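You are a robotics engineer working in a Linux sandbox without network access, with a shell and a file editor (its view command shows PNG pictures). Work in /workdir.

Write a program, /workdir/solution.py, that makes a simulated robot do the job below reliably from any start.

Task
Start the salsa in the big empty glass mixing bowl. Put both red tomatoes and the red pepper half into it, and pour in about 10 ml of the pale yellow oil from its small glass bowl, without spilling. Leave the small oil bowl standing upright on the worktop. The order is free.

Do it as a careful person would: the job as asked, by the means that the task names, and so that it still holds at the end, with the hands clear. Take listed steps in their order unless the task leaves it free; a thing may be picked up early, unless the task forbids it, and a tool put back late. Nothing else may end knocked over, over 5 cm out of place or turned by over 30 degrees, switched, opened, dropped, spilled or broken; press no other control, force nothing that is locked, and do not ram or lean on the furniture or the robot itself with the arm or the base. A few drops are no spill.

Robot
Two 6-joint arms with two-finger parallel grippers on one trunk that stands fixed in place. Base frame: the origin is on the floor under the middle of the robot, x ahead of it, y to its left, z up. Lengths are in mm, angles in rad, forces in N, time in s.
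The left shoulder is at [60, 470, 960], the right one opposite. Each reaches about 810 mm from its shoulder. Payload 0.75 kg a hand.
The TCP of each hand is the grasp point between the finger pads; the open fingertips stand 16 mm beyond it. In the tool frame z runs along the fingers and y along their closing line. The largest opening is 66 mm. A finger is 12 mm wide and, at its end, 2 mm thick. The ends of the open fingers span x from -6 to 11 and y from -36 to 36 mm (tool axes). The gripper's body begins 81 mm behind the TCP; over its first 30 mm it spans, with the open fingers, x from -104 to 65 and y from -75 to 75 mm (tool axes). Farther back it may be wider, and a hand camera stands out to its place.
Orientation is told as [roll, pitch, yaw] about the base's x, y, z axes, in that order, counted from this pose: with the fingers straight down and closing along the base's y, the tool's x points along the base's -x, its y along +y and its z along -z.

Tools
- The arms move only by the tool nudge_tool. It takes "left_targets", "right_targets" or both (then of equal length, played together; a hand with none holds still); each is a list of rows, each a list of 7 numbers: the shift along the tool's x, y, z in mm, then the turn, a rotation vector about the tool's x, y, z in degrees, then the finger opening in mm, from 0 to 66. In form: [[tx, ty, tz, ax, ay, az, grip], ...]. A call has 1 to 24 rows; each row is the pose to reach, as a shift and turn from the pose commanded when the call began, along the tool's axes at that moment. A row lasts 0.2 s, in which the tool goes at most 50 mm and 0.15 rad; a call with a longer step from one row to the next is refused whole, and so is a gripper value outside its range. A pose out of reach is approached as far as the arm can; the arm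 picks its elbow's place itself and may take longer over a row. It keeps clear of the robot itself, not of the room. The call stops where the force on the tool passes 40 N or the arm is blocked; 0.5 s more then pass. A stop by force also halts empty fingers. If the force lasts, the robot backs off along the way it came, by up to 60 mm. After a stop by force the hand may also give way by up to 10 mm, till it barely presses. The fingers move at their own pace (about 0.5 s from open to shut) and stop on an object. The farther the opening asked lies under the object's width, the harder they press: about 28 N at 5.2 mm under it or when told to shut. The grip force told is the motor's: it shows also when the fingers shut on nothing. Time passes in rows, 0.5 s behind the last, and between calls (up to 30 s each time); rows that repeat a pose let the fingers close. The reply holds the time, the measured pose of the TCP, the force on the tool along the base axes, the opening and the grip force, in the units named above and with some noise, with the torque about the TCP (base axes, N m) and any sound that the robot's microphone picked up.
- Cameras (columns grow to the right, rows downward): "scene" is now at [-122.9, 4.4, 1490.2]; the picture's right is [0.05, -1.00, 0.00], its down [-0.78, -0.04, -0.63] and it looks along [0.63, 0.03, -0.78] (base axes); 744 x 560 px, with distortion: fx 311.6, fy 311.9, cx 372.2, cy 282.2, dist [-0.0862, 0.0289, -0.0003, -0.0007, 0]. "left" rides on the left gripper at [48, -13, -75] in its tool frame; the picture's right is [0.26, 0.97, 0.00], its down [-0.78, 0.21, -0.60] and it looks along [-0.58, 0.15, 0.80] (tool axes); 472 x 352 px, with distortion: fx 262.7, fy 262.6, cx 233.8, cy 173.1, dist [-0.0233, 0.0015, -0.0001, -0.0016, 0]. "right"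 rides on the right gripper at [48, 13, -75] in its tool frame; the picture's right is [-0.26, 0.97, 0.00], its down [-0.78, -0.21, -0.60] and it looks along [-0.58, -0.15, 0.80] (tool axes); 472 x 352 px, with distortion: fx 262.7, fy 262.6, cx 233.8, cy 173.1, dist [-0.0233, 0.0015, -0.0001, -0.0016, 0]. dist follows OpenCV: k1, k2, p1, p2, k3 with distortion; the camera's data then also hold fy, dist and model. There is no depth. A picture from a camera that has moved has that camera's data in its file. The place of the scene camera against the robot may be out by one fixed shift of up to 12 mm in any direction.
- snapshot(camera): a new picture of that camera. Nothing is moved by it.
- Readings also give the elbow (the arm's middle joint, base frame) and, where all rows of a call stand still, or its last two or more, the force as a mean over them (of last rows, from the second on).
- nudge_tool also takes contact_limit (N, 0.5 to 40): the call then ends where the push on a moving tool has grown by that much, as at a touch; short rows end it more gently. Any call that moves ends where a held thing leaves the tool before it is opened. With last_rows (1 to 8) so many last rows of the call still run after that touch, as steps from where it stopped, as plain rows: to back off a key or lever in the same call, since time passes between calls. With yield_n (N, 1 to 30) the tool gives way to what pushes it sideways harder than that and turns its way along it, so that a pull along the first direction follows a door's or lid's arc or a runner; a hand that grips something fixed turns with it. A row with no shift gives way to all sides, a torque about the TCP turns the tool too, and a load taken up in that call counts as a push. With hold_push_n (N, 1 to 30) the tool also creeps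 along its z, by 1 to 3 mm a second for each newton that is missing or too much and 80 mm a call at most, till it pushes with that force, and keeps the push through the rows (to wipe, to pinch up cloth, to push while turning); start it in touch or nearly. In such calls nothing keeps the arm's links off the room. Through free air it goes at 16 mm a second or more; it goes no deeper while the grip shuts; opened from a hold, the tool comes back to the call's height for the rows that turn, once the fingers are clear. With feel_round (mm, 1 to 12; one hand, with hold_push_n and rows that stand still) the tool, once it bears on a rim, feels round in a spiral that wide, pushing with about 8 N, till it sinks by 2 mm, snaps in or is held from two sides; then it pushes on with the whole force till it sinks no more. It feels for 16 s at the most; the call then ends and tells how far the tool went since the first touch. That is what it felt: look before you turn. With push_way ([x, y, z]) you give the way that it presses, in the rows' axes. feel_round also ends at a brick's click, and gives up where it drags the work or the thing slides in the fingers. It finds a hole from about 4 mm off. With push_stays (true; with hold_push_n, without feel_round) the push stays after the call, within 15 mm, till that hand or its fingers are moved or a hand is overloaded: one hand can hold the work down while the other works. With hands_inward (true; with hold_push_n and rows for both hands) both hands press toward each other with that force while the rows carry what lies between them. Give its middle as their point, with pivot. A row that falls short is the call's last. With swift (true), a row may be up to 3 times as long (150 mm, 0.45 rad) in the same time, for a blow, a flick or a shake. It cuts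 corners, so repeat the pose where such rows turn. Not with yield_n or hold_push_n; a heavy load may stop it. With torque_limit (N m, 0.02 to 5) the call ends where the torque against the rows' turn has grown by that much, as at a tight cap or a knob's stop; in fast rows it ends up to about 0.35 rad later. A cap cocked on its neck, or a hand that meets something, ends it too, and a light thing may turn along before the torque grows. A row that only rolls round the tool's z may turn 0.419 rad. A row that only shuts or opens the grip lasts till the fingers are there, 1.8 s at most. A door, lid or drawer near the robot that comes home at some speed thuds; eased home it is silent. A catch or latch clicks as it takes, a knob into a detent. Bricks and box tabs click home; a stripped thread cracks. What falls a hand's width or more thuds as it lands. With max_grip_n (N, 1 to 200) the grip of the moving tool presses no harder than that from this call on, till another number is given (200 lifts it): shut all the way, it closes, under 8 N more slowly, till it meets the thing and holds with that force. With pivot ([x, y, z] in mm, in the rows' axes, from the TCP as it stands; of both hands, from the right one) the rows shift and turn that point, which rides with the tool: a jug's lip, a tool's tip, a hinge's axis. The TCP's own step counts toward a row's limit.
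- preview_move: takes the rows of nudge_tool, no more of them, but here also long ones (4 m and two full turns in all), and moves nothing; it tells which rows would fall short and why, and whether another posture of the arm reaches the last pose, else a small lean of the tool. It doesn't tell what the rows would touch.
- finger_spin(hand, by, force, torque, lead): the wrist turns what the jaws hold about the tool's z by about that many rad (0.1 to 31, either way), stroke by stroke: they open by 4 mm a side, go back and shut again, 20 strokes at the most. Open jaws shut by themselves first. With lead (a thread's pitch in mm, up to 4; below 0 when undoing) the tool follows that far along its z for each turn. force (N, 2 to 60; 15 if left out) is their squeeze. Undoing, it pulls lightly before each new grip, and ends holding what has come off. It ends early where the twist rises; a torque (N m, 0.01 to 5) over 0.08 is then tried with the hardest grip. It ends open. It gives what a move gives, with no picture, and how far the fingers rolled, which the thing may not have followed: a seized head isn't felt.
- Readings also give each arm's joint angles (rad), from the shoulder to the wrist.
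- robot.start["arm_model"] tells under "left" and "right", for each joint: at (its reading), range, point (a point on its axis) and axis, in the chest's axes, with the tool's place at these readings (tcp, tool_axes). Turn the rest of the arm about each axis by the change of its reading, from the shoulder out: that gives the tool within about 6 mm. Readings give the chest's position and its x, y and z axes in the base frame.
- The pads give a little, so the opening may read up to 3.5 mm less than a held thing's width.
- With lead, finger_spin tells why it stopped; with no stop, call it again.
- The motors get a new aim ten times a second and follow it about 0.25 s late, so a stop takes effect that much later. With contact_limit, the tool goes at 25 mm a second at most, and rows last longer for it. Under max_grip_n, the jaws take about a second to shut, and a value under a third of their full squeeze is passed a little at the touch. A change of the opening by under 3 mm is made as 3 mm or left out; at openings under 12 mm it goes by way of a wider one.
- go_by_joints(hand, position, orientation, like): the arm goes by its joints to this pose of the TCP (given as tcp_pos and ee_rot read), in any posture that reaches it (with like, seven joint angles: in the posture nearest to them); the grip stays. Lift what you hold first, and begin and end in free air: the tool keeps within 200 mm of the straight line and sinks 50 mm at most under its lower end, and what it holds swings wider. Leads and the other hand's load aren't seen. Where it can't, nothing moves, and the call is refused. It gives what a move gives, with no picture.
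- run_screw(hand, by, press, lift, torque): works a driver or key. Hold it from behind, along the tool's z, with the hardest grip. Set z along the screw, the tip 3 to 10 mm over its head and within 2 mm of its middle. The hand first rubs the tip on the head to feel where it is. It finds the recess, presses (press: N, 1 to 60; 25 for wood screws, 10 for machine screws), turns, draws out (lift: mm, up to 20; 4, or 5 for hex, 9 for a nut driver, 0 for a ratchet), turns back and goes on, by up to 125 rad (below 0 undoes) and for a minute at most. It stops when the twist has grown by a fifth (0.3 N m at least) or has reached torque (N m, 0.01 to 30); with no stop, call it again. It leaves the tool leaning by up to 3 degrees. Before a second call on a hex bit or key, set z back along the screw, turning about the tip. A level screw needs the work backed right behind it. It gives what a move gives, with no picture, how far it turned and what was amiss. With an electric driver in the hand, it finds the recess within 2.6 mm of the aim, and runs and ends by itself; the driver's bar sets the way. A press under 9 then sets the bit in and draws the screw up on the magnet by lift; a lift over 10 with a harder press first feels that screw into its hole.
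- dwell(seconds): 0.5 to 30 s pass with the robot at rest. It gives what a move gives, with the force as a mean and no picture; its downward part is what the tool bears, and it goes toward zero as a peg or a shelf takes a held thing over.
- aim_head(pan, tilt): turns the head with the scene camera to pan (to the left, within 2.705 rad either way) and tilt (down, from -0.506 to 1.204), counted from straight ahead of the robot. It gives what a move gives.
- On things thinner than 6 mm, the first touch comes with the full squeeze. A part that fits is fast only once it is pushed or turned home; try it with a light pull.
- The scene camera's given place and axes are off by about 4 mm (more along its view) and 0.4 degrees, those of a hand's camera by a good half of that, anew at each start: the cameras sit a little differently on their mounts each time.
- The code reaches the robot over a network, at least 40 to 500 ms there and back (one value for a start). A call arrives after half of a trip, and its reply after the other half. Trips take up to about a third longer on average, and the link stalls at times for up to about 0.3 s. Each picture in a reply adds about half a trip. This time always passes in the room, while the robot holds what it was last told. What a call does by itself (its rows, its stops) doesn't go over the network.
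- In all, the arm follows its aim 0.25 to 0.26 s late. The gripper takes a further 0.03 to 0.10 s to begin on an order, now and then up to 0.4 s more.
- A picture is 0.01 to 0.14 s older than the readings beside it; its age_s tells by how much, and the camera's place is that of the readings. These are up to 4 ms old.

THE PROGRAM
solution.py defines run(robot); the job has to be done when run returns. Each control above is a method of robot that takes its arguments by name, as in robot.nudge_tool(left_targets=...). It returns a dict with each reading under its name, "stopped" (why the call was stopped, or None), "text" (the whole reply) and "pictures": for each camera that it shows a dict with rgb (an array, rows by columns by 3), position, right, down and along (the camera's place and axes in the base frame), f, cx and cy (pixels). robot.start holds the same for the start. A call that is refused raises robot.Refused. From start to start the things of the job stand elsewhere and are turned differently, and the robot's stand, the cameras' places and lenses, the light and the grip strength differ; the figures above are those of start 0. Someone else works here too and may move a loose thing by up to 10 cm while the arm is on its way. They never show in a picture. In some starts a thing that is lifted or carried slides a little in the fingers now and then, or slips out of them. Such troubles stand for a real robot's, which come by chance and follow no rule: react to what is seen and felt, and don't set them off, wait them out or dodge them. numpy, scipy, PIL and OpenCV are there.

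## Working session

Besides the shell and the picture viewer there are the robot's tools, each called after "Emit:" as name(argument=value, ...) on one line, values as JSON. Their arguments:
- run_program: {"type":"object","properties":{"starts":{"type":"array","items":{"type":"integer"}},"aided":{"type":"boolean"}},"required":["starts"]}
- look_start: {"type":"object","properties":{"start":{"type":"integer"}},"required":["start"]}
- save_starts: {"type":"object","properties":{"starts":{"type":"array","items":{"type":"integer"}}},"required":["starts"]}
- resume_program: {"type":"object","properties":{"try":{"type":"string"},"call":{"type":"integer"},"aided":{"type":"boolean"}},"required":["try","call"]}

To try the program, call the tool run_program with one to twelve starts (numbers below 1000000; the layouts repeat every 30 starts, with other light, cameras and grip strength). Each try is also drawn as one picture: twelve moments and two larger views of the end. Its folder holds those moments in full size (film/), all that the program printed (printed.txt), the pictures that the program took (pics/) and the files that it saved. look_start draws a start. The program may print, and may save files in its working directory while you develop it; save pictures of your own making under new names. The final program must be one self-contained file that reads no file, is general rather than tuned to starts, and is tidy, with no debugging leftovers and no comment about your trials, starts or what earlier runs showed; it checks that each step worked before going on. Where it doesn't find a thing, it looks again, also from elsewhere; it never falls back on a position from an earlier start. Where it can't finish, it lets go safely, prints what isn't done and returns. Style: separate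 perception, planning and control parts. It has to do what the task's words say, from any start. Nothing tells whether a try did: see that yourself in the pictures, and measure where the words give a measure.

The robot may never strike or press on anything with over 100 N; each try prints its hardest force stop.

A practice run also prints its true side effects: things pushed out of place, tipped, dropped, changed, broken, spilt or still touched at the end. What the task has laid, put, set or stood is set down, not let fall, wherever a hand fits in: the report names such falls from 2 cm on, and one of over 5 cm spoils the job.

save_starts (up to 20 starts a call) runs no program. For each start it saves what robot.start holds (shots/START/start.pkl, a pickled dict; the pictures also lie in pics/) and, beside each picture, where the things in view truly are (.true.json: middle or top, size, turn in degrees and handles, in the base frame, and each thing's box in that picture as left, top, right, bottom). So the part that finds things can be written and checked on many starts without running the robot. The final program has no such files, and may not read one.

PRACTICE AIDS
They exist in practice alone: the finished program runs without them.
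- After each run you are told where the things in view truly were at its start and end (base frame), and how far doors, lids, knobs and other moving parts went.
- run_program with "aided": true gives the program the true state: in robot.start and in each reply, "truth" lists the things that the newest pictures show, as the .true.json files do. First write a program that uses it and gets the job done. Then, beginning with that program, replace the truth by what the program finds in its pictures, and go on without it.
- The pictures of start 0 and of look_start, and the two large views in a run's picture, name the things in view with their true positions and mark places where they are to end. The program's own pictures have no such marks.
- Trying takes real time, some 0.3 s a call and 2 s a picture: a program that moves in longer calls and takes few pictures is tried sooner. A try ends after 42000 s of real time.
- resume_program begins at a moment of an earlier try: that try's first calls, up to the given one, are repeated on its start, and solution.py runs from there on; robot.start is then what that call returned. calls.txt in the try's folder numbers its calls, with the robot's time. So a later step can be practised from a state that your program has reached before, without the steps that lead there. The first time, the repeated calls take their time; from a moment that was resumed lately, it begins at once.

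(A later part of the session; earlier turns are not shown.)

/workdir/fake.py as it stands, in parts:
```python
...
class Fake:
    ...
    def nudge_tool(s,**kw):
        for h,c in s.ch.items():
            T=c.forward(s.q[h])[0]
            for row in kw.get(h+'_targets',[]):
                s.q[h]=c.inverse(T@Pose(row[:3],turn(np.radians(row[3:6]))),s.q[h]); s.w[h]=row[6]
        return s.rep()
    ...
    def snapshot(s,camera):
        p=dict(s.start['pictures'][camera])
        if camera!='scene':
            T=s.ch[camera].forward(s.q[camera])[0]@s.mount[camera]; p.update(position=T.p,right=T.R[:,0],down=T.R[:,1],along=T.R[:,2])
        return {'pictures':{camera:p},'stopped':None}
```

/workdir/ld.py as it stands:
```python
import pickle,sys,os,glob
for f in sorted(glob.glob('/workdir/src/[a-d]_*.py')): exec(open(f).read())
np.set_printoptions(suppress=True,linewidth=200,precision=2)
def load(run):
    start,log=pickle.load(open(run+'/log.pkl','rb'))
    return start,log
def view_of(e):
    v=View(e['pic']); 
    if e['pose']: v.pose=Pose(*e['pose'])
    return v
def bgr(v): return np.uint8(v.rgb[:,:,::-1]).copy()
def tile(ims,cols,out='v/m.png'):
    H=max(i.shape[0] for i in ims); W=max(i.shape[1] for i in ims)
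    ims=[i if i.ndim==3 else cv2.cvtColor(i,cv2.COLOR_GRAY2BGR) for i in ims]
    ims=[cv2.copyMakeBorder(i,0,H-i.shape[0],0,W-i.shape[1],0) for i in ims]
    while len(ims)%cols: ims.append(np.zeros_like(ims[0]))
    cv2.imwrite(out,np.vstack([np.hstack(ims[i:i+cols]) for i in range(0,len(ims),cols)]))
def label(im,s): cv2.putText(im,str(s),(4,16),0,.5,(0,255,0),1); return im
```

Emit:
run_program(starts=[0,8,22,3,14,27], aided=true)

```text
start 0: the program ran to its end; ended at 109 s after 65 calls; force stops 0; side effects: none; picture: runs/037_start0/film.png
truly, at the start (base frame, mm): tomato middle [459.0, 216.0, 923.0]; glass mixing bowl middle [402.0, 9.0, 949.0], turned -164.0 degrees; tomato middle [545.0, 285.0, 921.0]; red pepper half middle [361.0, -213.0, 916.0], turned -127.0 degrees; oil bowl middle [492.0, -301.0, 919.0], turned -16.0 degrees; speckled worktop top [740.0, 0.0, 900.0], turned -90.0 degrees; teaspoon middle [460.0, 700.0, 907.0], turned -82.0 degrees; pastry brush middle [540.0, 720.0, 906.0], turned -75.0 degrees
truly, at the end (base frame, mm): tomato middle [459.0, 216.0, 923.0]; glass mixing bowl middle [402.0, 9.0, 949.0], turned -164.0 degrees; tomato middle [545.0, 285.0, 921.0]; red pepper half middle [361.0, -213.0, 916.0], turned -127.0 degrees; oil bowl middle [495.0, -310.0, 919.0], turned -19.0 degrees; speckled worktop top [740.0, 0.0, 900.0], turned -90.0 degrees; pepper bowl middle [687.0, -158.0, 937.0], turned -90.0 degrees; stock cube middle [679.0, -95.0, 923.0], turned -90.0 degrees; paprika bowl middle [746.0, -93.0, 937.0], turned -90.0 degrees; teaspoon middle [460.0, 700.0, 907.0], turned -82.0 degrees; chopping board middle [748.0, -50.0, 909.0], turned -78.0 degrees; salt bowl middle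 [827.0, -123.0, 937.0], turned -90.0 degrees; pastry brush middle [540.0, 720.0, 906.0], turned -75.0 degrees; yellow pepper half middle [757.0, -1.0, 933.0], turned -162.0 degrees; kitchen scale middle [540.0, -720.0, 909.0], turned -86.0 degrees; spring onion middle [747.0, 30.0, 922.0], turned -152.0 degrees
truly, parts that move: kitchen scale tare button slides from 0 (shut) to 2 (open) mm: -0 at the start, -0 to -0 on the way, -0 at the end
]
[39 56s] go tip_oil_bowl r [ 351.   12. 1044.] lean 0.63 sp 83 calls 2 err [-0.4 -0.9 -0. ] [-0.2  0.  -0.3] w 2.5 F 25
PEEK near 2.5 [{'name': 'oil bowl', 'centre': [387.0, 27.0, 1012.0], 'size': [87.0, 87.0, 38.0], 'yaw': 35.0, 'tilt': 39, 'foot_top_z': [964.0, 1060.0]}]
[41 60s] go tip_oil_bowl r [ 352.   11. 1045.] lean 0.66 sp 87 calls 1 err [ 0.8 -1.7  1. ] [-0.  -0.4  0.2] w 2.5 F 23
PEEK full 2.5 [{'name': 'oil bowl', 'centre': [388.0, 25.0, 1016.0], 'size': [87.0, 87.0, 38.0], 'yaw': 35.0, 'tilt': 41, 'foot_top_z': [967.0, 1066.0]}]
[44 72s] go tip_oil_bowl r [ 348.   22. 1026.] lean 0.34 sp 42 calls 1 err [ 1.5 -1.8 -0. ] [-0.2 -0.2 -0.4] w 2.5 F 28
PEEK back 2.5 [{'name': 'oil bowl', 'centre': [389.0, 25.0, 995.0], 'size': [87.0, 87.0, 38.0], 'yaw': 37.0, 'tilt': 17, 'foot_top_z': [962.0, 1029.0]}]
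[47 78s] go put_down r [ 331.  -11. 1059.] lean 0.30 sp 25 calls 1 err [ 0.3  1.  -2.9] [-0.   0.1  0.4] w 2.5 F 9
[49 85s] go put_down r [ 468. -264. 1057.] lean 0.30 sp 68 calls 2 err [-0.7 -0.9 -0.2] [ 0.5  0.3 -0. ] w 2.5 F 23
[50] look r True upd [ 0.5 -0.3  0.3] [-0.1  0.   0.2] scale 0.9963+-0.0034
[51 88s] go put_down r [ 468. -264.  951.] lean 0.30 sp 117 calls 1 err [ 0.1 -0.1  1. ] [ 0.1 -0.   0.1] w 2.5 F 6
[54 94s] go put_down r [ 468. -264.  939.] lean 0.30 sp 121 calls 3 err [ 0.   0.4 -0.3] [-0.2  0.1  0.1] w 3.2 F 16
[55] LETGO 3.2 -> 22.2
[56 99s] go put_down r [ 460. -254. 1037.] lean 0.30 sp 77 calls 1 err [0.2 0.1 2.7] [ 0.8  0.3 -0. ] w 22.2 F 9
[57 102s] go look_at r [ 487. -306. 1039.] lean 0.15 sp 54 calls 1 err [ 0.  -1.9 -2.7] [ 0.1  0.9 -0.1] w 66.0 F 13
[58] look r True upd [-0.2 -0.2 -0.1] [0.1 0.1 0. ] scale 0.9957+-0.0034
   survey True bowl [402.  12.] oil [ 489. -299.] [('pep', 359, -208), ('tom', 464, 219), ('tom', 548, 285)]
   measure_oil None
[60 104s] go look_at r [ 487. -306. 1039.] lean 0.15 sp 54 calls 1 err [ 0.5 -0.3 -1.9] [-0.3  0.1 -0. ] w 66.0 F 12
[61] look r True upd [ 0.3 -0.6  0.1] [ 0.1  0.  -0.1] scale 0.9956+-0.0034
   survey True bowl [402.  12.] oil [ 489. -299.] [('pep', 359, -208), ('tom', 464, 219), ('tom', 549, 285)]
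   measure_oil None
[63 108s] go look_at r [ 472. -301. 1038.] lean 0.00 sp 77 calls 1 err [-0.9  0.7  2.2] [ 0.1 -0.3 -0.3] w 66.0 F 23
[64] look r True upd [-0.3 -0.5 -0.2] [ 0.1 -0.   0. ] scale 0.9955+-0.0033
   survey True bowl [402.  12.] oil [ 489. -299.] [('pep', 358, -208), ('tom', 464, 219), ('tom', 549, 285)]
   measure_oil None
TROUBLE the oil could not be measured

start 8: the program ran to its end; ended at 107 s after 55 calls; force stops 0; side effects: none; picture: runs/037_start8/film.png
truly, at the start (base frame, mm): tomato middle [399.0, 215.0, 923.0]; glass mixing bowl middle [407.0, 55.0, 949.0], turned 90.0 degrees; tomato middle [461.0, 306.0, 921.0]; red pepper half middle [418.0, -155.0, 916.0], turned -61.0 degrees; oil bowl middle [413.0, -314.0, 919.0], turned 74.0 degrees; speckled worktop top [690.0, 0.0, 900.0], turned -90.0 degrees; teaspoon middle [410.0, 700.0, 907.0], turned -82.0 degrees; pastry brush middle [490.0, 720.0, 906.0], turned -75.0 degrees; kitchen scale middle [490.0, -720.0, 909.0], turned -86.0 degrees; kitchen scale tare button middle [408.0, -781.0, 919.0], slid to -0.0 (shut 0.0, open 2.0)
truly, at the end (base frame, mm): tomato middle [399.0, 215.0, 923.0]; glass mixing bowl middle [407.0, 55.0, 949.0], turned 90.0 degrees; tomato middle [461.0, 306.0, 921.0]; red pepper half middle [418.0, -155.0, 916.0], turned -61.0 degrees; oil bowl middle [415.0, -315.0, 919.0], turned 73.0 degrees; speckled worktop top [690.0, 0.0, 900.0], turned -90.0 degrees; pepper bowl middle [637.0, -158.0, 937.0], turned -90.0 degrees; stock cube middle [629.0, -94.0, 923.0], turned -90.0 degrees; teaspoon middle [410.0, 700.0, 907.0], turned -82.0 degrees; paprika bowl middle [696.0, -93.0, 937.0], turned -90.0 degrees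; chopping board middle [698.0, -50.0, 909.0], turned -78.0 degrees; pastry brush middle [490.0, 720.0, 906.0], turned -75.0 degrees; salt bowl middle [777.0, -123.0, 937.0], turned -90.0 degrees; yellow pepper half middle [707.0, -1.0, 933.0], turned -162.0 degrees; kitchen scale middle [490.0, -720.0, 909.0], turned -86.0 degrees; green pepper half middle [767.0, -45.0, 936.0], turned -148.0 degrees
truly, parts that move: kitchen scale tare button slides from 0 (shut) to 2 (open) mm: -0 at the start, -0 to -0 on the way, -0 at the end
 402, 216), ('pep', 425, -153), ('tom', 462, 307)]
   pouring_tilt 41.03046184897725
PEEK 17 2.7 [{'name': 'oil bowl', 'centre': [359.0, 56.0, 998.0], 'size': [87.0, 87.0, 38.0], 'yaw': 143.0, 'tilt': 18, 'foot_top_z': [964.0, 1032.0]}]
[33 56s] go tip_oil_bowl r [ 331.   36. 1039.] lean 0.62 sp 61 calls 2 err [ 1.2 -0.  -0.3] [ 0.2 -0.5 -0.1] w 2.7 F 26
PEEK near 2.7 [{'name': 'oil bowl', 'centre': [360.0, 56.0, 1016.0], 'size': [87.0, 87.0, 38.0], 'yaw': 147.0, 'tilt': 38, 'foot_top_z': [968.0, 1064.0]}]
[35 59s] go tip_oil_bowl r [ 332.   35. 1041.] lean 0.65 sp 63 calls 1 err [ 1.2 -0.2  0.4] [-0.2  0.  -0.1] w 2.7 F 21
PEEK full 2.7 [{'name': 'oil bowl', 'centre': [360.0, 55.0, 1019.0], 'size': [87.0, 87.0, 38.0], 'yaw': 147.0, 'tilt': 41, 'foot_top_z': [970.0, 1068.0]}]
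[38 73s] go tip_oil_bowl r [ 326.   42. 1021.] lean 0.34 sp 35 calls 1 err [-0.4 -1.2  2.9] [ 0.2 -0.1  0.1] w 2.3 F 27
PEEK back 2.3 [{'name': 'oil bowl', 'centre': [358.0, 56.0, 1003.0], 'size': [87.0, 87.0, 38.0], 'yaw': 143.0, 'tilt': 18, 'foot_top_z': [969.0, 1037.0]}]
[41 79s] go put_down r [ 312.   13. 1049.] lean 0.30 sp 23 calls 1 err [-1.   1.8  1.4] [ 0.5 -0.1  0.3] w 2.3 F 18
[43 87s] go put_down r [ 398. -283. 1053.] lean 0.30 sp 130 calls 2 err [-3.5 -2.   4.7] [ 0.1 -0.1 -0. ] w 2.3 F 13
[44] look r True upd [0.4 0.5 0.7] [-0.   0.1 -0.1] scale 1.0026+-0.0030
[45 92s] go put_down r [ 398. -283.  947.] lean 0.30 sp 184 calls 1 err [ 0.4 -0.5  1.2] [ 0.3 -0.2 -0.5] w 2.3 F 5
[47 96s] go put_down r [ 398. -283.  935.] lean 0.30 sp 189 calls 2 err [0.6 0.6 0.4] [ 0.2 -0.3  0.2] w 2.7 F 6
[48] LETGO 2.7 -> 21.4
[49 100s] go put_down r [ 390. -273. 1037.] lean 0.30 sp 139 calls 1 err [-0.8  2.  -0.9] [0.3 0.2 0.2] w 21.4 F 9
[50 103s] go look_at r [ 438. -308. 1038.] lean 0.30 sp 63 calls 1 err [ 1.4  1.2 -0.2] [0.4 0.  0. ] w 65.5 F 22
[51] look r True upd [ 0.3  0.4 -0.3] [-0.1  0.1 -0.1] scale 1.0027+-0.0028
   survey True bowl [410.  56.] oil [ 418. -314.] [('tom', 402, 216), ('pep', 425, -153), ('tom', 462, 307)]
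   measure_oil [ 422.28 -316.35] 20.16 ml share 0.95
[53 106s] go look_at r [ 440. -309. 1038.] lean 0.30 sp 64 calls 1 err [ 0.1 -1.2 -0.1] [0.  0.2 0.2] w 65.5 F 20
[54] look r True upd [ 0.1  0.4 -0.1] [-0.1  0.  -0. ] scale 1.0028+-0.0028
   survey True bowl [410.  56.] oil [ 418. -314.] [('tom', 402, 216), ('pep', 425, -153), ('tom', 462, 307)]
   measure_oil [ 422.12 -316.32] 20.30 ml share 0.95
POURED 9.012135325356347 29.235325380545746 20.2231900551894

start 22: the program ran to its end; ended at 99 s after 53 calls; force stops 0; side effects: none; picture: runs/037_start22/film.png
truly, at the start (base frame, mm): tomato middle [407.0, 131.0, 923.0]; glass mixing bowl middle [470.0, -126.0, 949.0], turned 168.0 degrees; tomato middle [527.0, 128.0, 921.0]; red pepper half middle [382.0, -322.0, 916.0], turned -29.0 degrees; oil bowl middle [559.0, -322.0, 919.0], turned 122.0 degrees; speckled worktop top [790.0, -150.0, 900.0], turned -90.0 degrees; teaspoon middle [510.0, 550.0, 907.0], turned -82.0 degrees; pastry brush middle [590.0, 570.0, 906.0], turned -75.0 degrees
truly, at the end (base frame, mm): tomato middle [407.0, 131.0, 923.0]; glass mixing bowl middle [470.0, -126.0, 949.0], turned 168.0 degrees; tomato middle [527.0, 128.0, 921.0]; red pepper half middle [382.0, -322.0, 916.0], turned -29.0 degrees; oil bowl middle [561.0, -321.0, 919.0], turned 123.0 degrees; speckled worktop top [790.0, -150.0, 900.0], turned -90.0 degrees; pepper bowl middle [737.0, -308.0, 937.0], turned -90.0 degrees; stock cube middle [729.0, -245.0, 923.0], turned -90.0 degrees; paprika bowl middle [796.0, -243.0, 937.0], turned -90.0 degrees; chopping board middle [798.0, -200.0, 909.0], turned -78.0 degrees; teaspoon middle [510.0, 550.0, 907.0], turned -82.0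 degrees; yellow pepper half middle [807.0, -151.0, 933.0], turned -162.0 degrees; spring onion middle [797.0, -120.0, 922.0], turned -152.0 degrees; salt bowl middle [877.0, -273.0, 937.0], turned -90.0 degrees; spring onion middle [785.0, -106.0, 922.0], turned -159.0 degrees; spring onion middle [781.0, -83.0, 923.0], turned -162.0 degrees
321), ('tom', 398, 125), ('tom', 516, 122)]
   pouring_tilt 43.108854033482565
PEEK 17 3.8 [{'name': 'oil bowl', 'centre': [479.0, -84.0, 1000.0], 'size': [87.0, 87.0, 38.0], 'yaw': 102.0, 'tilt': 18, 'foot_top_z': [964.0, 1035.0]}]
[33 53s] go tip_oil_bowl r [ 436.  -75. 1043.] lean 0.66 sp 121 calls 2 err [-0.2 -1.3  2.2] [ 0.5 -0.3 -0. ] w 3.8 F 21
PEEK near 3.8 [{'name': 'oil bowl', 'centre': [478.0, -83.0, 1020.0], 'size': [87.0, 87.0, 38.0], 'yaw': 108.0, 'tilt': 41, 'foot_top_z': [967.0, 1073.0]}]
[35 56s] go tip_oil_bowl r [ 436.  -76. 1044.] lean 0.69 sp 126 calls 1 err [-0.3 -0.3  0.5] [-0.1  0.2 -0.1] w 3.8 F 20
PEEK full 3.8 [{'name': 'oil bowl', 'centre': [478.0, -84.0, 1021.0], 'size': [87.0, 87.0, 38.0], 'yaw': 109.0, 'tilt': 43, 'foot_top_z': [967.0, 1075.0]}]
[38 69s] go tip_oil_bowl r [ 440.  -65. 1023.] lean 0.34 sp 49 calls 1 err [ 0.7 -0.3  0.5] [-0.2 -0.  -0. ] w 3.8 F 24
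PEEK back 3.8 [{'name': 'oil bowl', 'centre': [479.0, -83.0, 1002.0], 'size': [87.0, 87.0, 38.0], 'yaw': 101.0, 'tilt': 18, 'foot_top_z': [966.0, 1037.0]}]
[41 75s] go put_down r [ 414.  -99. 1056.] lean 0.30 sp 23 calls 1 err [ 0.6  0.8 -1.3] [ 0.2 -0.1 -0. ] w 3.8 F 21
[42 79s] go put_down r [ 515. -312. 1055.] lean 0.29 sp 89 calls 1 err [-0.5  0.6  1.2] [ 0.3 -0.2 -0.1] w 3.8 F 20
[43] look r True upd [0.9 1.6 0. ] [-0.  0. -0.] scale 0.9973+-0.0027
[44 83s] go put_down r [ 515. -312.  949.] lean 0.29 sp 138 calls 1 err [-0.3  0.2  0.5] [0.4 0.2 0.2] w 3.8 F 5
[45 85s] go put_down r [ 515. -312.  937.] lean 0.29 sp 143 calls 1 err [0.7 0.4 0.8] [ 0.4 -0.2  0.2] w 3.8 F 6
[46] LETGO 3.8 -> 21.6
[47 90s] go put_down r [ 502. -309. 1037.] lean 0.29 sp 109 calls 1 err [-2.  -0.7 -0.5] [-0.2 -0.  -0.1] w 21.6 F 9
[48 95s] go look_at r [ 542. -332. 1038.] lean 0.15 sp 47 calls 1 err [0.9 0.4 0.8] [-0.1  0.2 -0.6] w 65.9 F 19
[49] look r True upd [ 0.2  0.2 -0.5] [ 0.  -0.1 -0.1] scale 0.9976+-0.0026
   survey True bowl [ 458. -128.] oil [ 554. -322.] [('pep', 376, -321), ('tom', 399, 126), ('tom', 515, 122)]
   measure_oil [ 555.39 -324.02] 16.54 ml share 0.94
[51 98s] go look_at r [ 545. -347. 1039.] lean 0.30 sp 63 calls 1 err [ 0.7 -0.7 -4.3] [-0.   0.5  0.1] w 65.9 F 25
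[52] look r True upd [-0.5  0.9 -0.2] [-0.  0.  0.] scale 0.9975+-0.0026
   survey True bowl [ 458. -128.] oil [ 554. -322.] [('pep', 376, -321), ('tom', 399, 125), ('tom', 516, 122)]
   measure_oil [ 555.58 -323.69] 16.19 ml share 0.97
POURED 10.497685284854544 26.84755022803314 16.349864943178595

start 3: the program ran to its end; ended at 115 s after 58 calls; force stops 0; side effects: none; picture: runs/037_start3/film.png
truly, at the start (base frame, mm): tomato middle [614.0, 163.0, 923.0]; glass mixing bowl middle [576.0, -34.0, 949.0], turned 177.0 degrees; tomato middle [714.0, 257.0, 921.0]; red pepper half middle [527.0, -253.0, 916.0], turned -63.0 degrees; oil bowl middle [652.0, -276.0, 919.0], turned 51.0 degrees; speckled worktop top [890.0, 50.0, 900.0], turned -90.0 degrees
truly, at the end (base frame, mm): tomato middle [614.0, 163.0, 923.0]; glass mixing bowl middle [576.0, -34.0, 949.0], turned 177.0 degrees; tomato middle [714.0, 257.0, 921.0]; red pepper half middle [527.0, -253.0, 916.0], turned -63.0 degrees; oil bowl middle [657.0, -277.0, 919.0], turned 40.0 degrees; speckled worktop top [890.0, 50.0, 900.0], turned -90.0 degrees; pepper bowl middle [837.0, -108.0, 937.0], turned -90.0 degrees; stock cube middle [829.0, -44.0, 923.0], turned -90.0 degrees; kitchen scale middle [690.0, -670.0, 909.0], turned -86.0 degrees; paprika bowl middle [896.0, -43.0, 937.0], turned -90.0 degrees; chopping board middle [898.0, 0.0, 909.0], turned -78.0 degrees; top pan unit pan drawer middle [696.0, -654.0, 770.0], slid to 0.0 (shut 0.0, open 475.0); salt bowl middle [977.0, -73.0, 937.0], turned -90.0 degrees
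truly, parts that move: kitchen scale tare button slides from 0 (shut) to 2 (open) mm: -0 at the start, -0 to -0 on the way, -0 at the end; top pan unit pan drawer slides from 0 (shut) to 475 (open) mm: 0 at the start, 0 to 0 on the way, 0 at the end
', 517, -246), ('tom', 602, 160), ('tom', 701, 253)]
   pouring_tilt 41.4739794564761
PEEK 17 3.0 [{'name': 'oil bowl', 'centre': [521.0, -21.0, 999.0], 'size': [87.0, 87.0, 38.0], 'yaw': 61.0, 'tilt': 21, 'foot_top_z': [960.0, 1038.0]}]
[36 62s] go tip_oil_bowl r [ 480.  -49. 1037.] lean 0.73 sp 50 calls 2 err [-0.2 -0.2  0.5] [-0.3 -0.3 -0.1] w 3.0 F 32
PEEK near 3.0 [{'name': 'oil bowl', 'centre': [520.0, -20.0, 1017.0], 'size': [87.0, 87.0, 38.0], 'yaw': 56.0, 'tilt': 42, 'foot_top_z': [963.0, 1072.0]}]
[38 65s] go tip_oil_bowl r [ 481.  -50. 1038.] lean 0.76 sp 51 calls 1 err [ 1.1 -0.4  1.6] [ 0.2 -0.  -0.1] w 3.0 F 29
PEEK full 3.0 [{'name': 'oil bowl', 'centre': [521.0, -21.0, 1022.0], 'size': [87.0, 87.0, 38.0], 'yaw': 54.0, 'tilt': 44, 'foot_top_z': [966.0, 1078.0]}]
[41 78s] go tip_oil_bowl r [ 477.  -41. 1024.] lean 0.43 sp 28 calls 1 err [ 0.1 -0.6 -1.3] [ 0.1  0.2 -0.1] w 3.0 F 35
PEEK back 3.0 [{'name': 'oil bowl', 'centre': [520.0, -20.0, 999.0], 'size': [87.0, 87.0, 38.0], 'yaw': 61.0, 'tilt': 21, 'foot_top_z': [960.0, 1039.0]}]
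[44 84s] go put_down r [ 450.  -72. 1058.] lean 0.30 sp 26 calls 1 err [-1.9 -0.3 -2.7] [-0.2  0.6  0.4] w 3.0 F 8
[45 89s] go put_down r [ 565. -288. 1059.] lean 0.31 sp 45 calls 1 err [-1.3  2.3  2.4] [ 0.9 -0.1  0.3] w 3.0 F 27
[46] look r True upd [ 0.6 -0.5 -0.3] [-0.1  0.1  0. ] scale 0.9857+-0.0026
[48 94s] go put_down r [ 605. -272.  953.] lean 0.31 sp 51 calls 2 err [1.7 0.2 0.6] [ 0.4 -0.2 -0.2] w 3.0 F 31
[49 97s] go put_down r [ 605. -272.  941.] lean 0.31 sp 56 calls 1 err [0.1 0.6 0.8] [-0.  -0.2 -0.1] w 3.0 F 14
[50] LETGO 3.0 -> 22.0
[51 101s] go put_down r [ 575. -279. 1037.] lean 0.31 sp 45 calls 1 err [-0.8 -0.   4.4] [ 0.  -0.4  0.2] w 22.0 F 16
[53 110s] go look_at r [ 602. -275. 1043.] lean 0.42 sp 43 calls 2 err [ 1.1 -0.5 -0.2] [0.1 0.  0.1] w 66.1 F 23
[54] look r True upd [ 0.2 -2.2  0.1] [-0.   0.1  0. ] scale 0.9846+-0.0025
   survey True bowl [560. -32.] oil [ 646. -270.] [('pep', 517, -246), ('tom', 602, 160), ('tom', 701, 252)]
   measure_oil [ 648.17 -272.63] 14.56 ml share 0.99
[56 114s] go look_at r [ 605. -308. 1044.] lean 0.54 sp 56 calls 1 err [0.3 0.2 0.2] [-0.  -0.1 -0.3] w 66.1 F 20
[57] look r True upd [1.4 0.3 0.8] [-0.   0.1 -0. ] scale 0.9847+-0.0025
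   survey True bowl [560. -32.] oil [ 646. -272.] [('pep', 524, -248), ('tom', 603, 160), ('tom', 701, 253)]
   measure_oil [ 647.73 -272.78] 14.42 ml share 0.93
POURED 14.531537604924628 29.03488111057226 14.503343505647633

start 14: the program ran to its end; ended at 107 s after 55 calls; force stops 0; side effects: none; picture: runs/037_start14/film.png
truly, at the start (base frame, mm): tomato middle [425.0, 197.0, 923.0]; glass mixing bowl middle [422.0, 2.0, 949.0], turned 120.0 degrees; tomato middle [541.0, 265.0, 921.0]; red pepper half middle [433.0, -373.0, 916.0], turned 85.0 degrees; oil bowl middle [406.0, -238.0, 919.0], turned -124.0 degrees; speckled worktop top [740.0, -50.0, 900.0], turned -90.0 degrees; teaspoon middle [460.0, 650.0, 907.0], turned -82.0 degrees; pastry brush middle [540.0, 670.0, 906.0], turned -75.0 degrees
truly, at the end (base frame, mm): tomato middle [425.0, 197.0, 923.0]; glass mixing bowl middle [422.0, 2.0, 949.0], turned 120.0 degrees; tomato middle [541.0, 265.0, 921.0]; red pepper half middle [433.0, -373.0, 916.0], turned 85.0 degrees; oil bowl middle [410.0, -240.0, 919.0], turned -122.0 degrees; speckled worktop top [740.0, -50.0, 900.0], turned -90.0 degrees; pepper bowl middle [687.0, -208.0, 937.0], turned -90.0 degrees; stock cube middle [679.0, -145.0, 923.0], turned -90.0 degrees; teaspoon middle [460.0, 650.0, 907.0], turned -82.0 degrees; paprika bowl middle [746.0, -143.0, 937.0], turned -90.0 degrees; chopping board middle [748.0, -100.0, 909.0], turned -78.0 degrees; pastry brush middle [540.0, 670.0, 906.0], turned -75.0 degrees; yellow pepper half middle [757.0, -51.0, 933.0], turned -162.0 degrees; spring onion middle [731.0, 17.0, 923.0], turned -162.0 degrees; spring onion middle [735.0, -6.0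, 922.0], turned -159.0 degrees; spring onion middle [747.0, -20.0, 922.0], turned -152.0 degrees
truly, parts that move: right middle cupboard door turns from 0 (shut) to 108 (open) degrees: 0 at the start, 0 to 0 on the way, 0 at the end
near 3.2 [{'name': 'oil bowl', 'centre': [402.0, 19.0, 1017.0], 'size': [87.0, 87.0, 38.0], 'yaw': -81.0, 'tilt': 38, 'foot_top_z': [970.0, 1065.0]}]
[34 59s] go tip_oil_bowl r [ 373.   11. 1041.] lean 0.65 sp 83 calls 1 err [ 0.8 -2.   0.1] [-0.1 -0.1 -0.3] w 3.2 F 17
PEEK full 3.2 [{'name': 'oil bowl', 'centre': [403.0, 16.0, 1019.0], 'size': [87.0, 87.0, 38.0], 'yaw': -81.0, 'tilt': 41, 'foot_top_z': [970.0, 1068.0]}]
[37 72s] go tip_oil_bowl r [ 369.   19. 1021.] lean 0.34 sp 43 calls 1 err [2.  0.5 1.5] [ 0.1 -0.4 -0. ] w 3.2 F 27
PEEK back 3.2 [{'name': 'oil bowl', 'centre': [405.0, 19.0, 1001.0], 'size': [87.0, 87.0, 38.0], 'yaw': -77.0, 'tilt': 18, 'foot_top_z': [967.0, 1036.0]}]
[40 79s] go put_down r [ 354.   -8. 1051.] lean 0.31 sp 25 calls 1 err [-0.  -1.   0.6] [-0.1  0.1  0.2] w 3.2 F 32
[41 84s] go put_down r [ 382. -204. 1053.] lean 0.30 sp 110 calls 1 err [-0.8  0.7  3.2] [ 0.8 -0.3  0.4] w 3.2 F 20
[42] look r True upd [ 0.4 -0.8  0.7] [-0.1  0.  -0. ] scale 0.9976+-0.0033
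[43 88s] go put_down r [ 382. -204.  947.] lean 0.30 sp 164 calls 1 err [-0.8  0.1  0.1] [ 0.4  0.1 -0.1] w 3.2 F 5
[44 91s] go put_down r [ 382. -204.  935.] lean 0.30 sp 168 calls 1 err [0.9 0.3 0.6] [ 0.1 -0.3  0.1] w 3.2 F 8
[45] LETGO 3.2 -> 22.3
[46 95s] go put_down r [ 372. -195. 1037.] lean 0.30 sp 119 calls 1 err [-3.1  1.8 -1.9] [0.1 0.6 0. ] w 22.3 F 10
[47 98s] go look_at r [ 428. -229. 1035.] lean 0.30 sp 50 calls 1 err [ 0.8  0.6 -1.7] [ 0.1  0.3 -0.1] w 65.9 F 25
[48] look r True upd [ 0.7 -1.4  0.6] [ 0.1 -0.  -0.1] scale 0.9981+-0.0032
   survey True bowl [424.  10.] oil [ 412. -232.] [('pep', 432, -365), ('tom', 432, 206), ('tom', 550, 273)]
   measure_oil [ 413.15 -232.62] 19.83 ml share 0.84
[50 102s] go look_at r [ 432. -230. 1035.] lean 0.30 sp 48 calls 1 err [ 0.6 -1.1  0.2] [-0.1 -0.1 -0.2] w 65.9 F 25
[51] look r True upd [ 0.3 -0.9 -0.1] [ 0.   0.  -0.1] scale 0.9982+-0.0032
   survey True bowl [424.  10.] oil [ 412. -232.] [('pep', 432, -365), ('tom', 431, 206), ('tom', 550, 273)]
   measure_oil [ 413.47 -232.54] 20.10 ml share 0.73
[53 106s] go look_at r [ 405. -223. 1037.] lean 0.15 sp 81 calls 1 err [ 1.9 -1.9  0. ] [-0.   0.1 -0.1] w 65.9 F 22
[54] look r True upd [ 0.1 -1.  -0.1] [ 0.1  0.  -0.1] scale 0.9982+-0.0032
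   survey True bowl [424.  10.] oil [ 414. -232.] [('pep', 432, -365), ('tom', 432, 206), ('tom', 550, 273)]
   measure_oil [ 413.37 -232.82] 20.06 ml share 1.00
POURED 9.377421587743221 29.394914647460464 20.017493059717243

start 27: the program ran to its end; ended at 100 s after 53 calls; force stops 0; side effects: none; picture: runs/037_start27/film.png
truly, at the start (base frame, mm): tomato middle [470.0, 243.0, 923.0]; glass mixing bowl middle [413.0, -58.0, 949.0], turned -80.0 degrees; tomato middle [547.0, 240.0, 921.0]; red pepper half middle [347.0, -274.0, 916.0], turned 126.0 degrees; oil bowl middle [481.0, -354.0, 919.0], turned -114.0 degrees; speckled worktop top [740.0, -50.0, 900.0], turned -90.0 degrees; teaspoon middle [460.0, 650.0, 907.0], turned -82.0 degrees; pastry brush middle [540.0, 670.0, 906.0], turned -75.0 degrees
truly, at the end (base frame, mm): tomato middle [470.0, 243.0, 923.0]; glass mixing bowl middle [413.0, -58.0, 949.0], turned -80.0 degrees; tomato middle [547.0, 240.0, 921.0]; red pepper half middle [347.0, -274.0, 916.0], turned 126.0 degrees; oil bowl middle [480.0, -353.0, 919.0], turned -115.0 degrees; speckled worktop top [740.0, -50.0, 900.0], turned -90.0 degrees; pepper bowl middle [687.0, -208.0, 937.0], turned -90.0 degrees; stock cube middle [679.0, -144.0, 923.0], turned -90.0 degrees; teaspoon middle [460.0, 650.0, 907.0], turned -82.0 degrees; paprika bowl middle [746.0, -143.0, 937.0], turned -90.0 degrees; chopping board middle [748.0, -100.0, 909.0], turned -78.0 degrees; pastry brush middle [540.0, 670.0, 906.0], turned -75.0 degrees; salt bowl middle [827.0, -173.0, 937.0], turned -90.0 degrees; yellow pepper half middle [757.0, -51.0, 933.0], turned -162.0 degrees; spring onion middle [747.0, -20.0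, 922.0], turned -152.0 degrees; green pepper half middle [817.0, -95.0, 936.0], turned -148.0 degrees
24, -275), ('tom', 456, 237), ('tom', 531, 233)]
   pouring_tilt 41.04994986772744
PEEK 17 2.5 [{'name': 'oil bowl', 'centre': [405.0, -14.0, 999.0], 'size': [87.0, 87.0, 38.0], 'yaw': -68.0, 'tilt': 18, 'foot_top_z': [965.0, 1033.0]}]
[32 53s] go tip_oil_bowl r [ 353.  -21. 1041.] lean 0.62 sp 107 calls 2 err [0.4 0.2 3.4] [ 0.1 -0.7  0.1] w 2.5 F 21
PEEK near 2.5 [{'name': 'oil bowl', 'centre': [405.0, -13.0, 1021.0], 'size': [87.0, 87.0, 38.0], 'yaw': -64.0, 'tilt': 38, 'foot_top_z': [972.0, 1069.0]}]
[34 56s] go tip_oil_bowl r [ 353.  -23. 1043.] lean 0.65 sp 115 calls 1 err [-0.6 -1.   0.9] [-0.  -0.1  0. ] w 2.5 F 22
PEEK full 2.5 [{'name': 'oil bowl', 'centre': [404.0, -15.0, 1021.0], 'size': [87.0, 87.0, 38.0], 'yaw': -64.0, 'tilt': 41, 'foot_top_z': [972.0, 1071.0]}]
[37 69s] go tip_oil_bowl r [ 352.  -12. 1023.] lean 0.35 sp 56 calls 1 err [ 1.8 -0.3  1.3] [ 0.3 -0.2 -0.1] w 2.5 F 23
PEEK back 2.5 [{'name': 'oil bowl', 'centre': [407.0, -14.0, 1002.0], 'size': [87.0, 87.0, 38.0], 'yaw': -68.0, 'tilt': 18, 'foot_top_z': [968.0, 1037.0]}]
[40 76s] go put_down r [ 342.  -42. 1050.] lean 0.29 sp 25 calls 1 err [ 0.1  0.9 -0.2] [0.2 0.1 0.3] w 2.5 F 18
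[41 81s] go put_down r [ 443. -317. 1055.] lean 0.30 sp 93 calls 1 err [-1.4 -1.6  2.6] [-0.1  0.   0.1] w 2.5 F 13
[42] look r True upd [-0.7  0.3  0.5] [ 0.1 -0.3 -0. ] scale 0.9854+-0.0036
[44 87s] go put_down r [ 443. -317.  949.] lean 0.30 sp 142 calls 2 err [ 1.8 -0.1  0.3] [-0.  -0.2 -0. ] w 2.5 F 16
[45 89s] go put_down r [ 443. -317.  937.] lean 0.30 sp 148 calls 1 err [0.3 0.4 1.2] [ 0.1 -0.2  0.2] w 2.5 F 7
[46] LETGO 2.5 -> 21.6
[47 94s] go put_down r [ 436. -305. 1037.] lean 0.30 sp 102 calls 1 err [-1.6  2.5 -1. ] [ 0.6  0.1 -0.3] w 21.6 F 7
[48 96s] go look_at r [ 461. -348. 1041.] lean 0.15 sp 56 calls 1 err [0.3 0.4 0.8] [-0.   0.2  0.4] w 66.1 F 22
[49] look r True upd [-0.3  0.5 -0.3] [0.1 0.1 0.1] scale 0.9848+-0.0035
   survey True bowl [394. -62.] oil [ 458. -348.] [('pep', 325, -276), ('tom', 457, 238), ('tom', 531, 233)]
   measure_oil [ 459.87 -351.83] 19.50 ml share 1.00
[51 99s] go look_at r [ 461. -347. 1041.] lean 0.15 sp 56 calls 1 err [ 1.1 -1.6 -0.1] [-0.4  0.  -0.3] w 66.1 F 22
[52] look r True upd [-0.1  0.2  0.4] [ 0.  0. -0.] scale 0.9848+-0.0035
   survey True bowl [394. -62.] oil [ 458. -348.] [('pep', 325, -276), ('tom', 455, 237), ('tom', 531, 233)]
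   measure_oil [ 459.69 -351.95] 19.48 ml share 1.00
POURED 9.911046925442019 29.400281188577996 19.489234263135977
```

```bash
cd /workdir; for s in 0 3 8 14 22 27; do echo start $s; grep -E 'PEEK|TAKE|POURED' runs/037_start$s/printed.txt | sed -e "s/'name': 'oil bowl', //" -e "s/'size': \[87.0, 87.0, 38.0\], //" | cut -c1-150; done; python3 - <<'E'
from ld import *
ims=[]
for s in (0,3):
    start,log=load(f'runs/037_start{s}')
    for e in log:
        if 'pic' in e and e['side']=='right' and ('peek' in e['tag'] or 'put_down' in e['tag']): ims.append(label(e['pic']['rgb'][:,:,::-1].copy(),f"{s}: {e['n']} {e['tag']} w={e['width']}"))
tile(ims,4)
E
```

```text
start 0
PEEK open 21.8 [{'centre': [492.0, -301.0, 919.0], 'yaw': -16.0, 'tilt': 0, 'foot_top_z': [900.0, 938.0]}]
[25] TAKE oil bowl 2.8 9.0
PEEK taken 2.8 [{'centre': [492.0, -303.0, 919.0], 'yaw': -18.0, 'tilt': 1, 'foot_top_z': [899.0, 939.0]}]
PEEK lifted 2.8 [{'centre': [492.0, -302.0, 1035.0], 'yaw': -19.0, 'tilt': 2, 'foot_top_z': [1014.0, 1055.0]}]
PEEK 17 2.5 [{'centre': [387.0, 27.0, 993.0], 'yaw': 38.0, 'tilt': 18, 'foot_top_z': [959.0, 1027.0]}]
PEEK near 2.5 [{'centre': [387.0, 27.0, 1012.0], 'yaw': 35.0, 'tilt': 39, 'foot_top_z': [964.0, 1060.0]}]
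PEEK full 2.5 [{'centre': [388.0, 25.0, 1016.0], 'yaw': 35.0, 'tilt': 41, 'foot_top_z': [967.0, 1066.0]}]
PEEK back 2.5 [{'centre': [389.0, 25.0, 995.0], 'yaw': 37.0, 'tilt': 17, 'foot_top_z': [962.0, 1029.0]}]
start 3
PEEK open 22.4 [{'centre': [652.0, -276.0, 919.0], 'yaw': 51.0, 'tilt': 0, 'foot_top_z': [900.0, 938.0]}]
[24] TAKE oil bowl 3.8 10.9
PEEK taken 3.8 [{'centre': [656.0, -277.0, 919.0], 'yaw': 48.0, 'tilt': 2, 'foot_top_z': [899.0, 940.0]}]
PEEK lifted 3.8 [{'centre': [614.0, -292.0, 1035.0], 'yaw': 48.0, 'tilt': 2, 'foot_top_z': [1014.0, 1056.0]}]
PEEK 17 3.0 [{'centre': [521.0, -21.0, 999.0], 'yaw': 61.0, 'tilt': 21, 'foot_top_z': [960.0, 1038.0]}]
PEEK near 3.0 [{'centre': [520.0, -20.0, 1017.0], 'yaw': 56.0, 'tilt': 42, 'foot_top_z': [963.0, 1072.0]}]
PEEK full 3.0 [{'centre': [521.0, -21.0, 1022.0], 'yaw': 54.0, 'tilt': 44, 'foot_top_z': [966.0, 1078.0]}]
PEEK back 3.0 [{'centre': [520.0, -20.0, 999.0], 'yaw': 61.0, 'tilt': 21, 'foot_top_z': [960.0, 1039.0]}]
POURED 14.531537604924628 29.03488111057226 14.503343505647633
start 8
PEEK open 22.2 [{'centre': [413.0, -314.0, 919.0], 'yaw': 74.0, 'tilt': 0, 'foot_top_z': [900.0, 938.0]}]
[18] TAKE oil bowl 2.3 17.3
PEEK taken 2.3 [{'centre': [414.0, -316.0, 919.0], 'yaw': 73.0, 'tilt': 0, 'foot_top_z': [900.0, 938.0]}]
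PEEK lifted 2.7 [{'centre': [412.0, -312.0, 1039.0], 'yaw': 74.0, 'tilt': 1, 'foot_top_z': [1019.0, 1059.0]}]
PEEK 17 2.7 [{'centre': [359.0, 56.0, 998.0], 'yaw': 143.0, 'tilt': 18, 'foot_top_z': [964.0, 1032.0]}]
PEEK near 2.7 [{'centre': [360.0, 56.0, 1016.0], 'yaw': 147.0, 'tilt': 38, 'foot_top_z': [968.0, 1064.0]}]
PEEK full 2.7 [{'centre': [360.0, 55.0, 1019.0], 'yaw': 147.0, 'tilt': 41, 'foot_top_z': [970.0, 1068.0]}]
PEEK back 2.3 [{'centre': [358.0, 56.0, 1003.0], 'yaw': 143.0, 'tilt': 18, 'foot_top_z': [969.0, 1037.0]}]
POURED 9.012135325356347 29.235325380545746 20.2231900551894
start 14
PEEK open 22.0 [{'centre': [406.0, -238.0, 919.0], 'yaw': -124.0, 'tilt': 0, 'foot_top_z': [900.0, 938.0]}]
[19] TAKE oil bowl 3.2 10.8
PEEK taken 3.2 [{'centre': [408.0, -240.0, 919.0], 'yaw': -123.0, 'tilt': 0, 'foot_top_z': [900.0, 938.0]}]
PEEK lifted 3.2 [{'centre': [407.0, -237.0, 1039.0], 'yaw': -123.0, 'tilt': 2, 'foot_top_z': [1018.0, 1060.0]}]
PEEK 17 3.2 [{'centre': [403.0, 17.0, 998.0], 'yaw': -78.0, 'tilt': 18, 'foot_top_z': [963.0, 1033.0]}]
PEEK near 3.2 [{'centre': [402.0, 19.0, 1017.0], 'yaw': -81.0, 'tilt': 38, 'foot_top_z': [970.0, 1065.0]}]
PEEK full 3.2 [{'centre': [403.0, 16.0, 1019.0], 'yaw': -81.0, 'tilt': 41, 'foot_top_z': [970.0, 1068.0]}]
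PEEK back 3.2 [{'centre': [405.0, 19.0, 1001.0], 'yaw': -77.0, 'tilt': 18, 'foot_top_z': [967.0, 1036.0]}]
POURED 9.377421587743221 29.394914647460464 20.017493059717243
start 22
PEEK open 22.1 [{'centre': [559.0, -322.0, 919.0], 'yaw': 122.0, 'tilt': 0, 'foot_top_z': [900.0, 938.0]}]
[20] TAKE oil bowl 3.8 11.1
PEEK taken 3.8 [{'centre': [561.0, -322.0, 919.0], 'yaw': 123.0, 'tilt': 0, 'foot_top_z': [900.0, 938.0]}]
PEEK lifted 3.8 [{'centre': [558.0, -322.0, 1037.0], 'yaw': 123.0, 'tilt': 1, 'foot_top_z': [1017.0, 1058.0]}]
PEEK 17 3.8 [{'centre': [479.0, -84.0, 1000.0], 'yaw': 102.0, 'tilt': 18, 'foot_top_z': [964.0, 1035.0]}]
PEEK near 3.8 [{'centre': [478.0, -83.0, 1020.0], 'yaw': 108.0, 'tilt': 41, 'foot_top_z': [967.0, 1073.0]}]
PEEK full 3.8 [{'centre': [478.0, -84.0, 1021.0], 'yaw': 109.0, 'tilt': 43, 'foot_top_z': [967.0, 1075.0]}]
PEEK back 3.8 [{'centre': [479.0, -83.0, 1002.0], 'yaw': 101.0, 'tilt': 18, 'foot_top_z': [966.0, 1037.0]}]
POURED 10.497685284854544 26.84755022803314 16.349864943178595
start 27
PEEK open 22.1 [{'centre': [481.0, -354.0, 919.0], 'yaw': -114.0, 'tilt': 0, 'foot_top_z': [900.0, 938.0]}]
[19] TAKE oil bowl 2.5 11.2
PEEK taken 2.5 [{'centre': [480.0, -354.0, 919.0], 'yaw': -115.0, 'tilt': 1, 'foot_top_z': [900.0, 939.0]}]
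PEEK lifted 2.5 [{'centre': [479.0, -352.0, 1041.0], 'yaw': -115.0, 'tilt': 1, 'foot_top_z': [1021.0, 1061.0]}]
PEEK 17 2.5 [{'centre': [405.0, -14.0, 999.0], 'yaw': -68.0, 'tilt': 18, 'foot_top_z': [965.0, 1033.0]}]
PEEK near 2.5 [{'centre': [405.0, -13.0, 1021.0], 'yaw': -64.0, 'tilt': 38, 'foot_top_z': [972.0, 1069.0]}]
PEEK full 2.5 [{'centre': [404.0, -15.0, 1021.0], 'yaw': -64.0, 'tilt': 41, 'foot_top_z': [972.0, 1071.0]}]
PEEK back 2.5 [{'centre': [407.0, -14.0, 1002.0], 'yaw': -68.0, 'tilt': 18, 'foot_top_z': [968.0, 1037.0]}]
POURED 9.911046925442019 29.400281188577996 19.489234263135977
```

View /workdir/v/m.png

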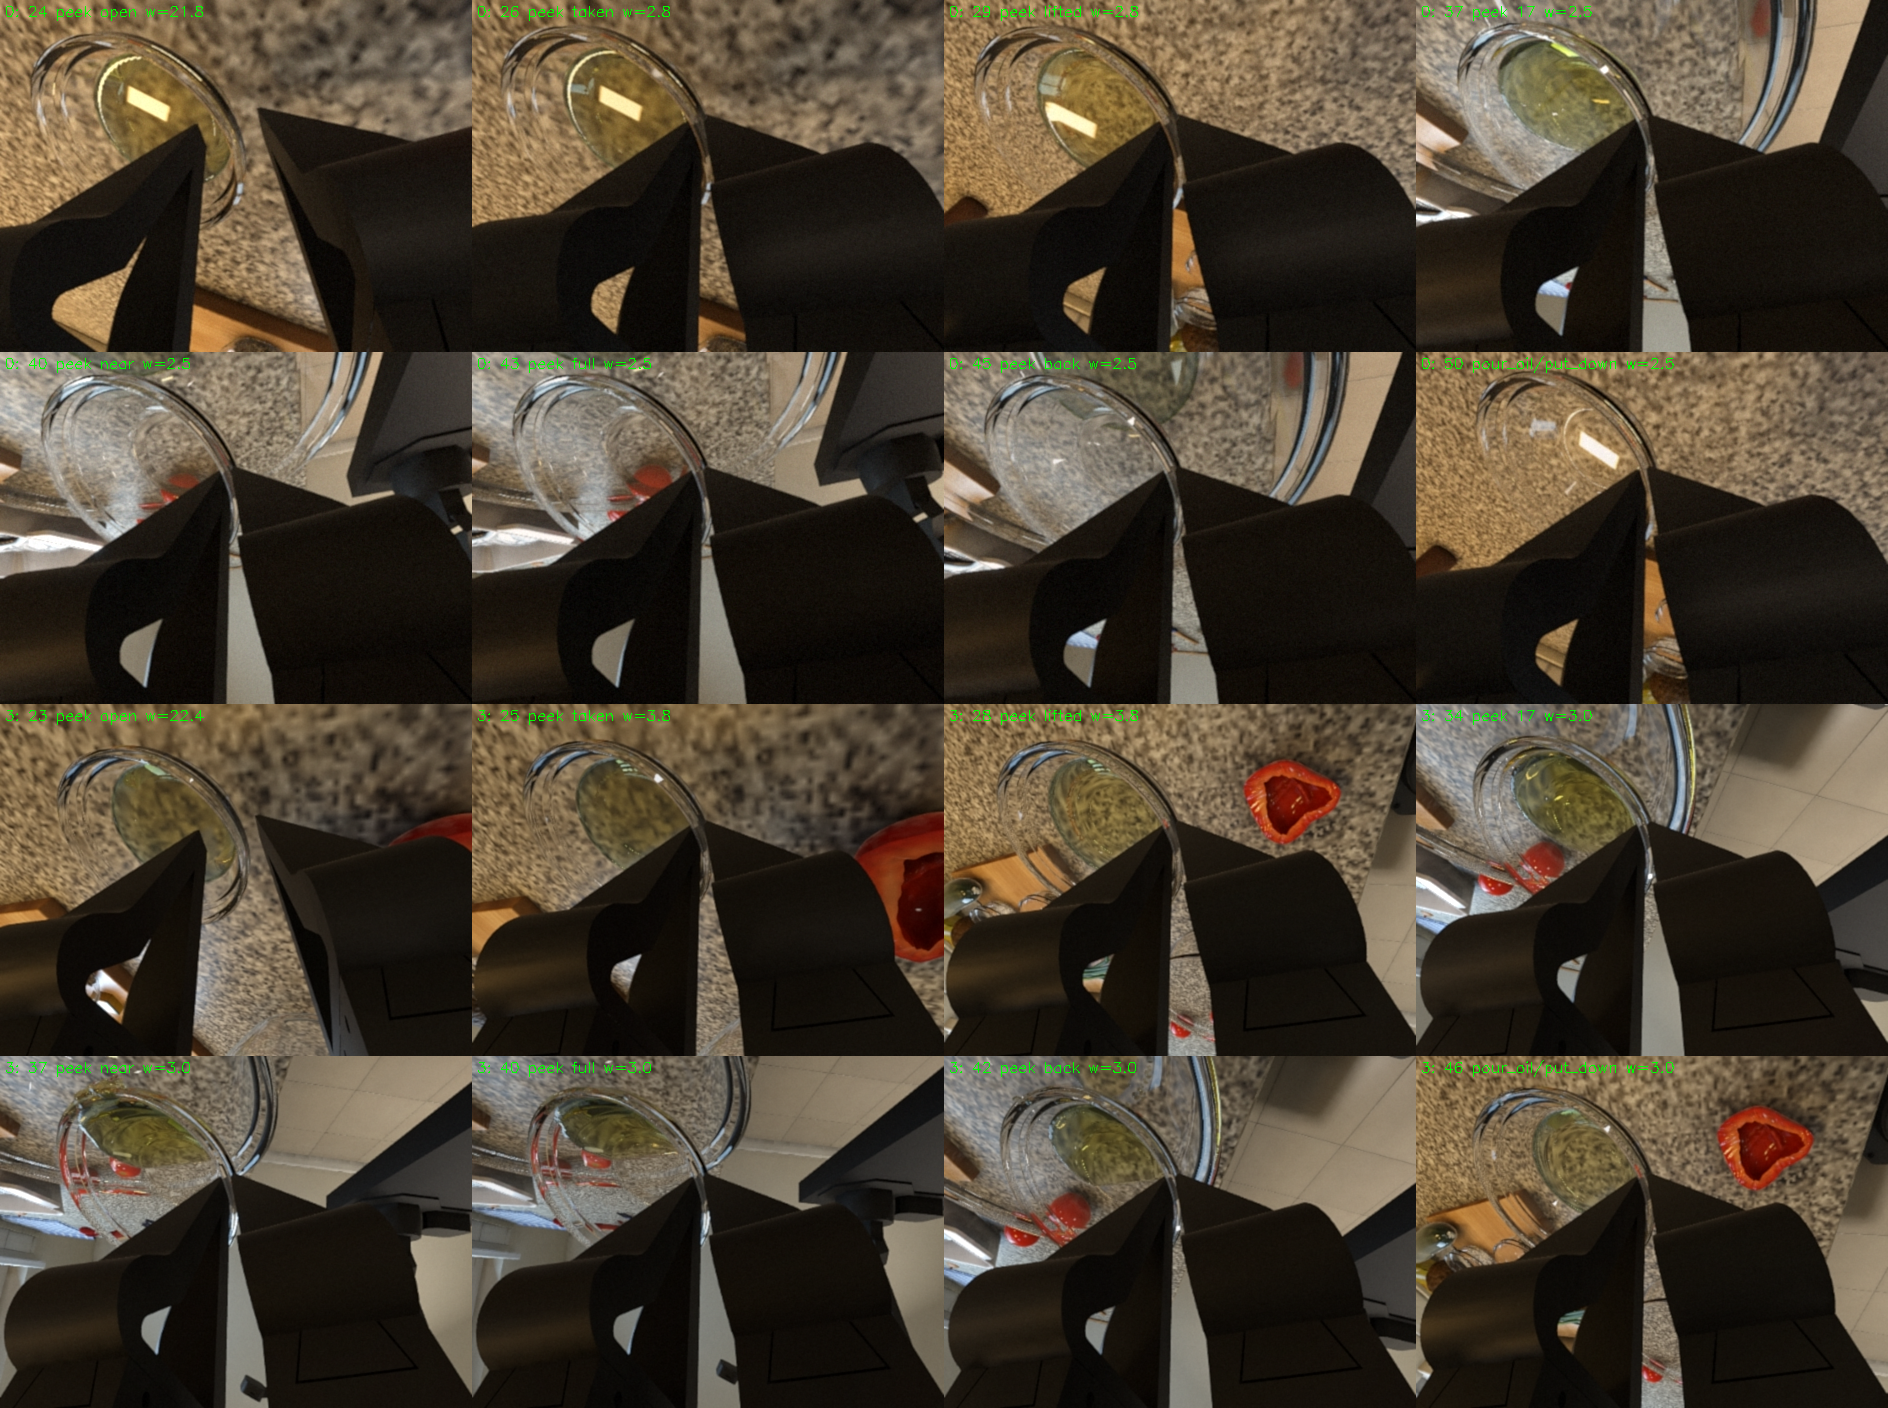

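```bash
cd /workdir; cat > solution.py <<'E'
import cv2,numpy as np
def run(robot):
    k=[0]
    def snap(tag):
        r=robot.snapshot(camera='right'); k[0]+=1; rgb=r['pictures']['right']['rgb']
        cv2.imwrite('x%02d_%s.png'%(k[0],tag),rgb[:,:,::-1])
        t=np.log(rgb[85:125,125:175].astype(float)+8)@[-.6,1,-.4]; print(tag,'tint %.3f'%t.mean()); return t.mean()
    def go(rows,**kw):
        r=robot.nudge_tool(right_targets=[list(map(float,r))+[0.] for r in rows],**kw); print(r['t'],r['stopped'],r['right_tcp_pos'],r['right_width'],r['right_finger_force']); return r
    go([[0]*6]*4,max_grip_n=9)
    go([[0,0,-8*i,0,0,0] for i in range(1,9)]); snap('up')
    for a in (15,30,48):
        go([[0,a,0,0,0,0],[0,0,0,0,0,0]]*3)
        if snap('y%d'%a)<0.05: return
        go([[a,0,0,0,0,0],[0,0,0,0,0,0]]*3)
        if snap('x%d'%a)<0.05: return
    for a in (70,100,140):
        go([[0,-a,0,0,0,0],[0,0,0,0,0,0]]*2,swift=True)
        if snap('swift%d'%a)<0.05: return
E
```

```text
(no output)
```

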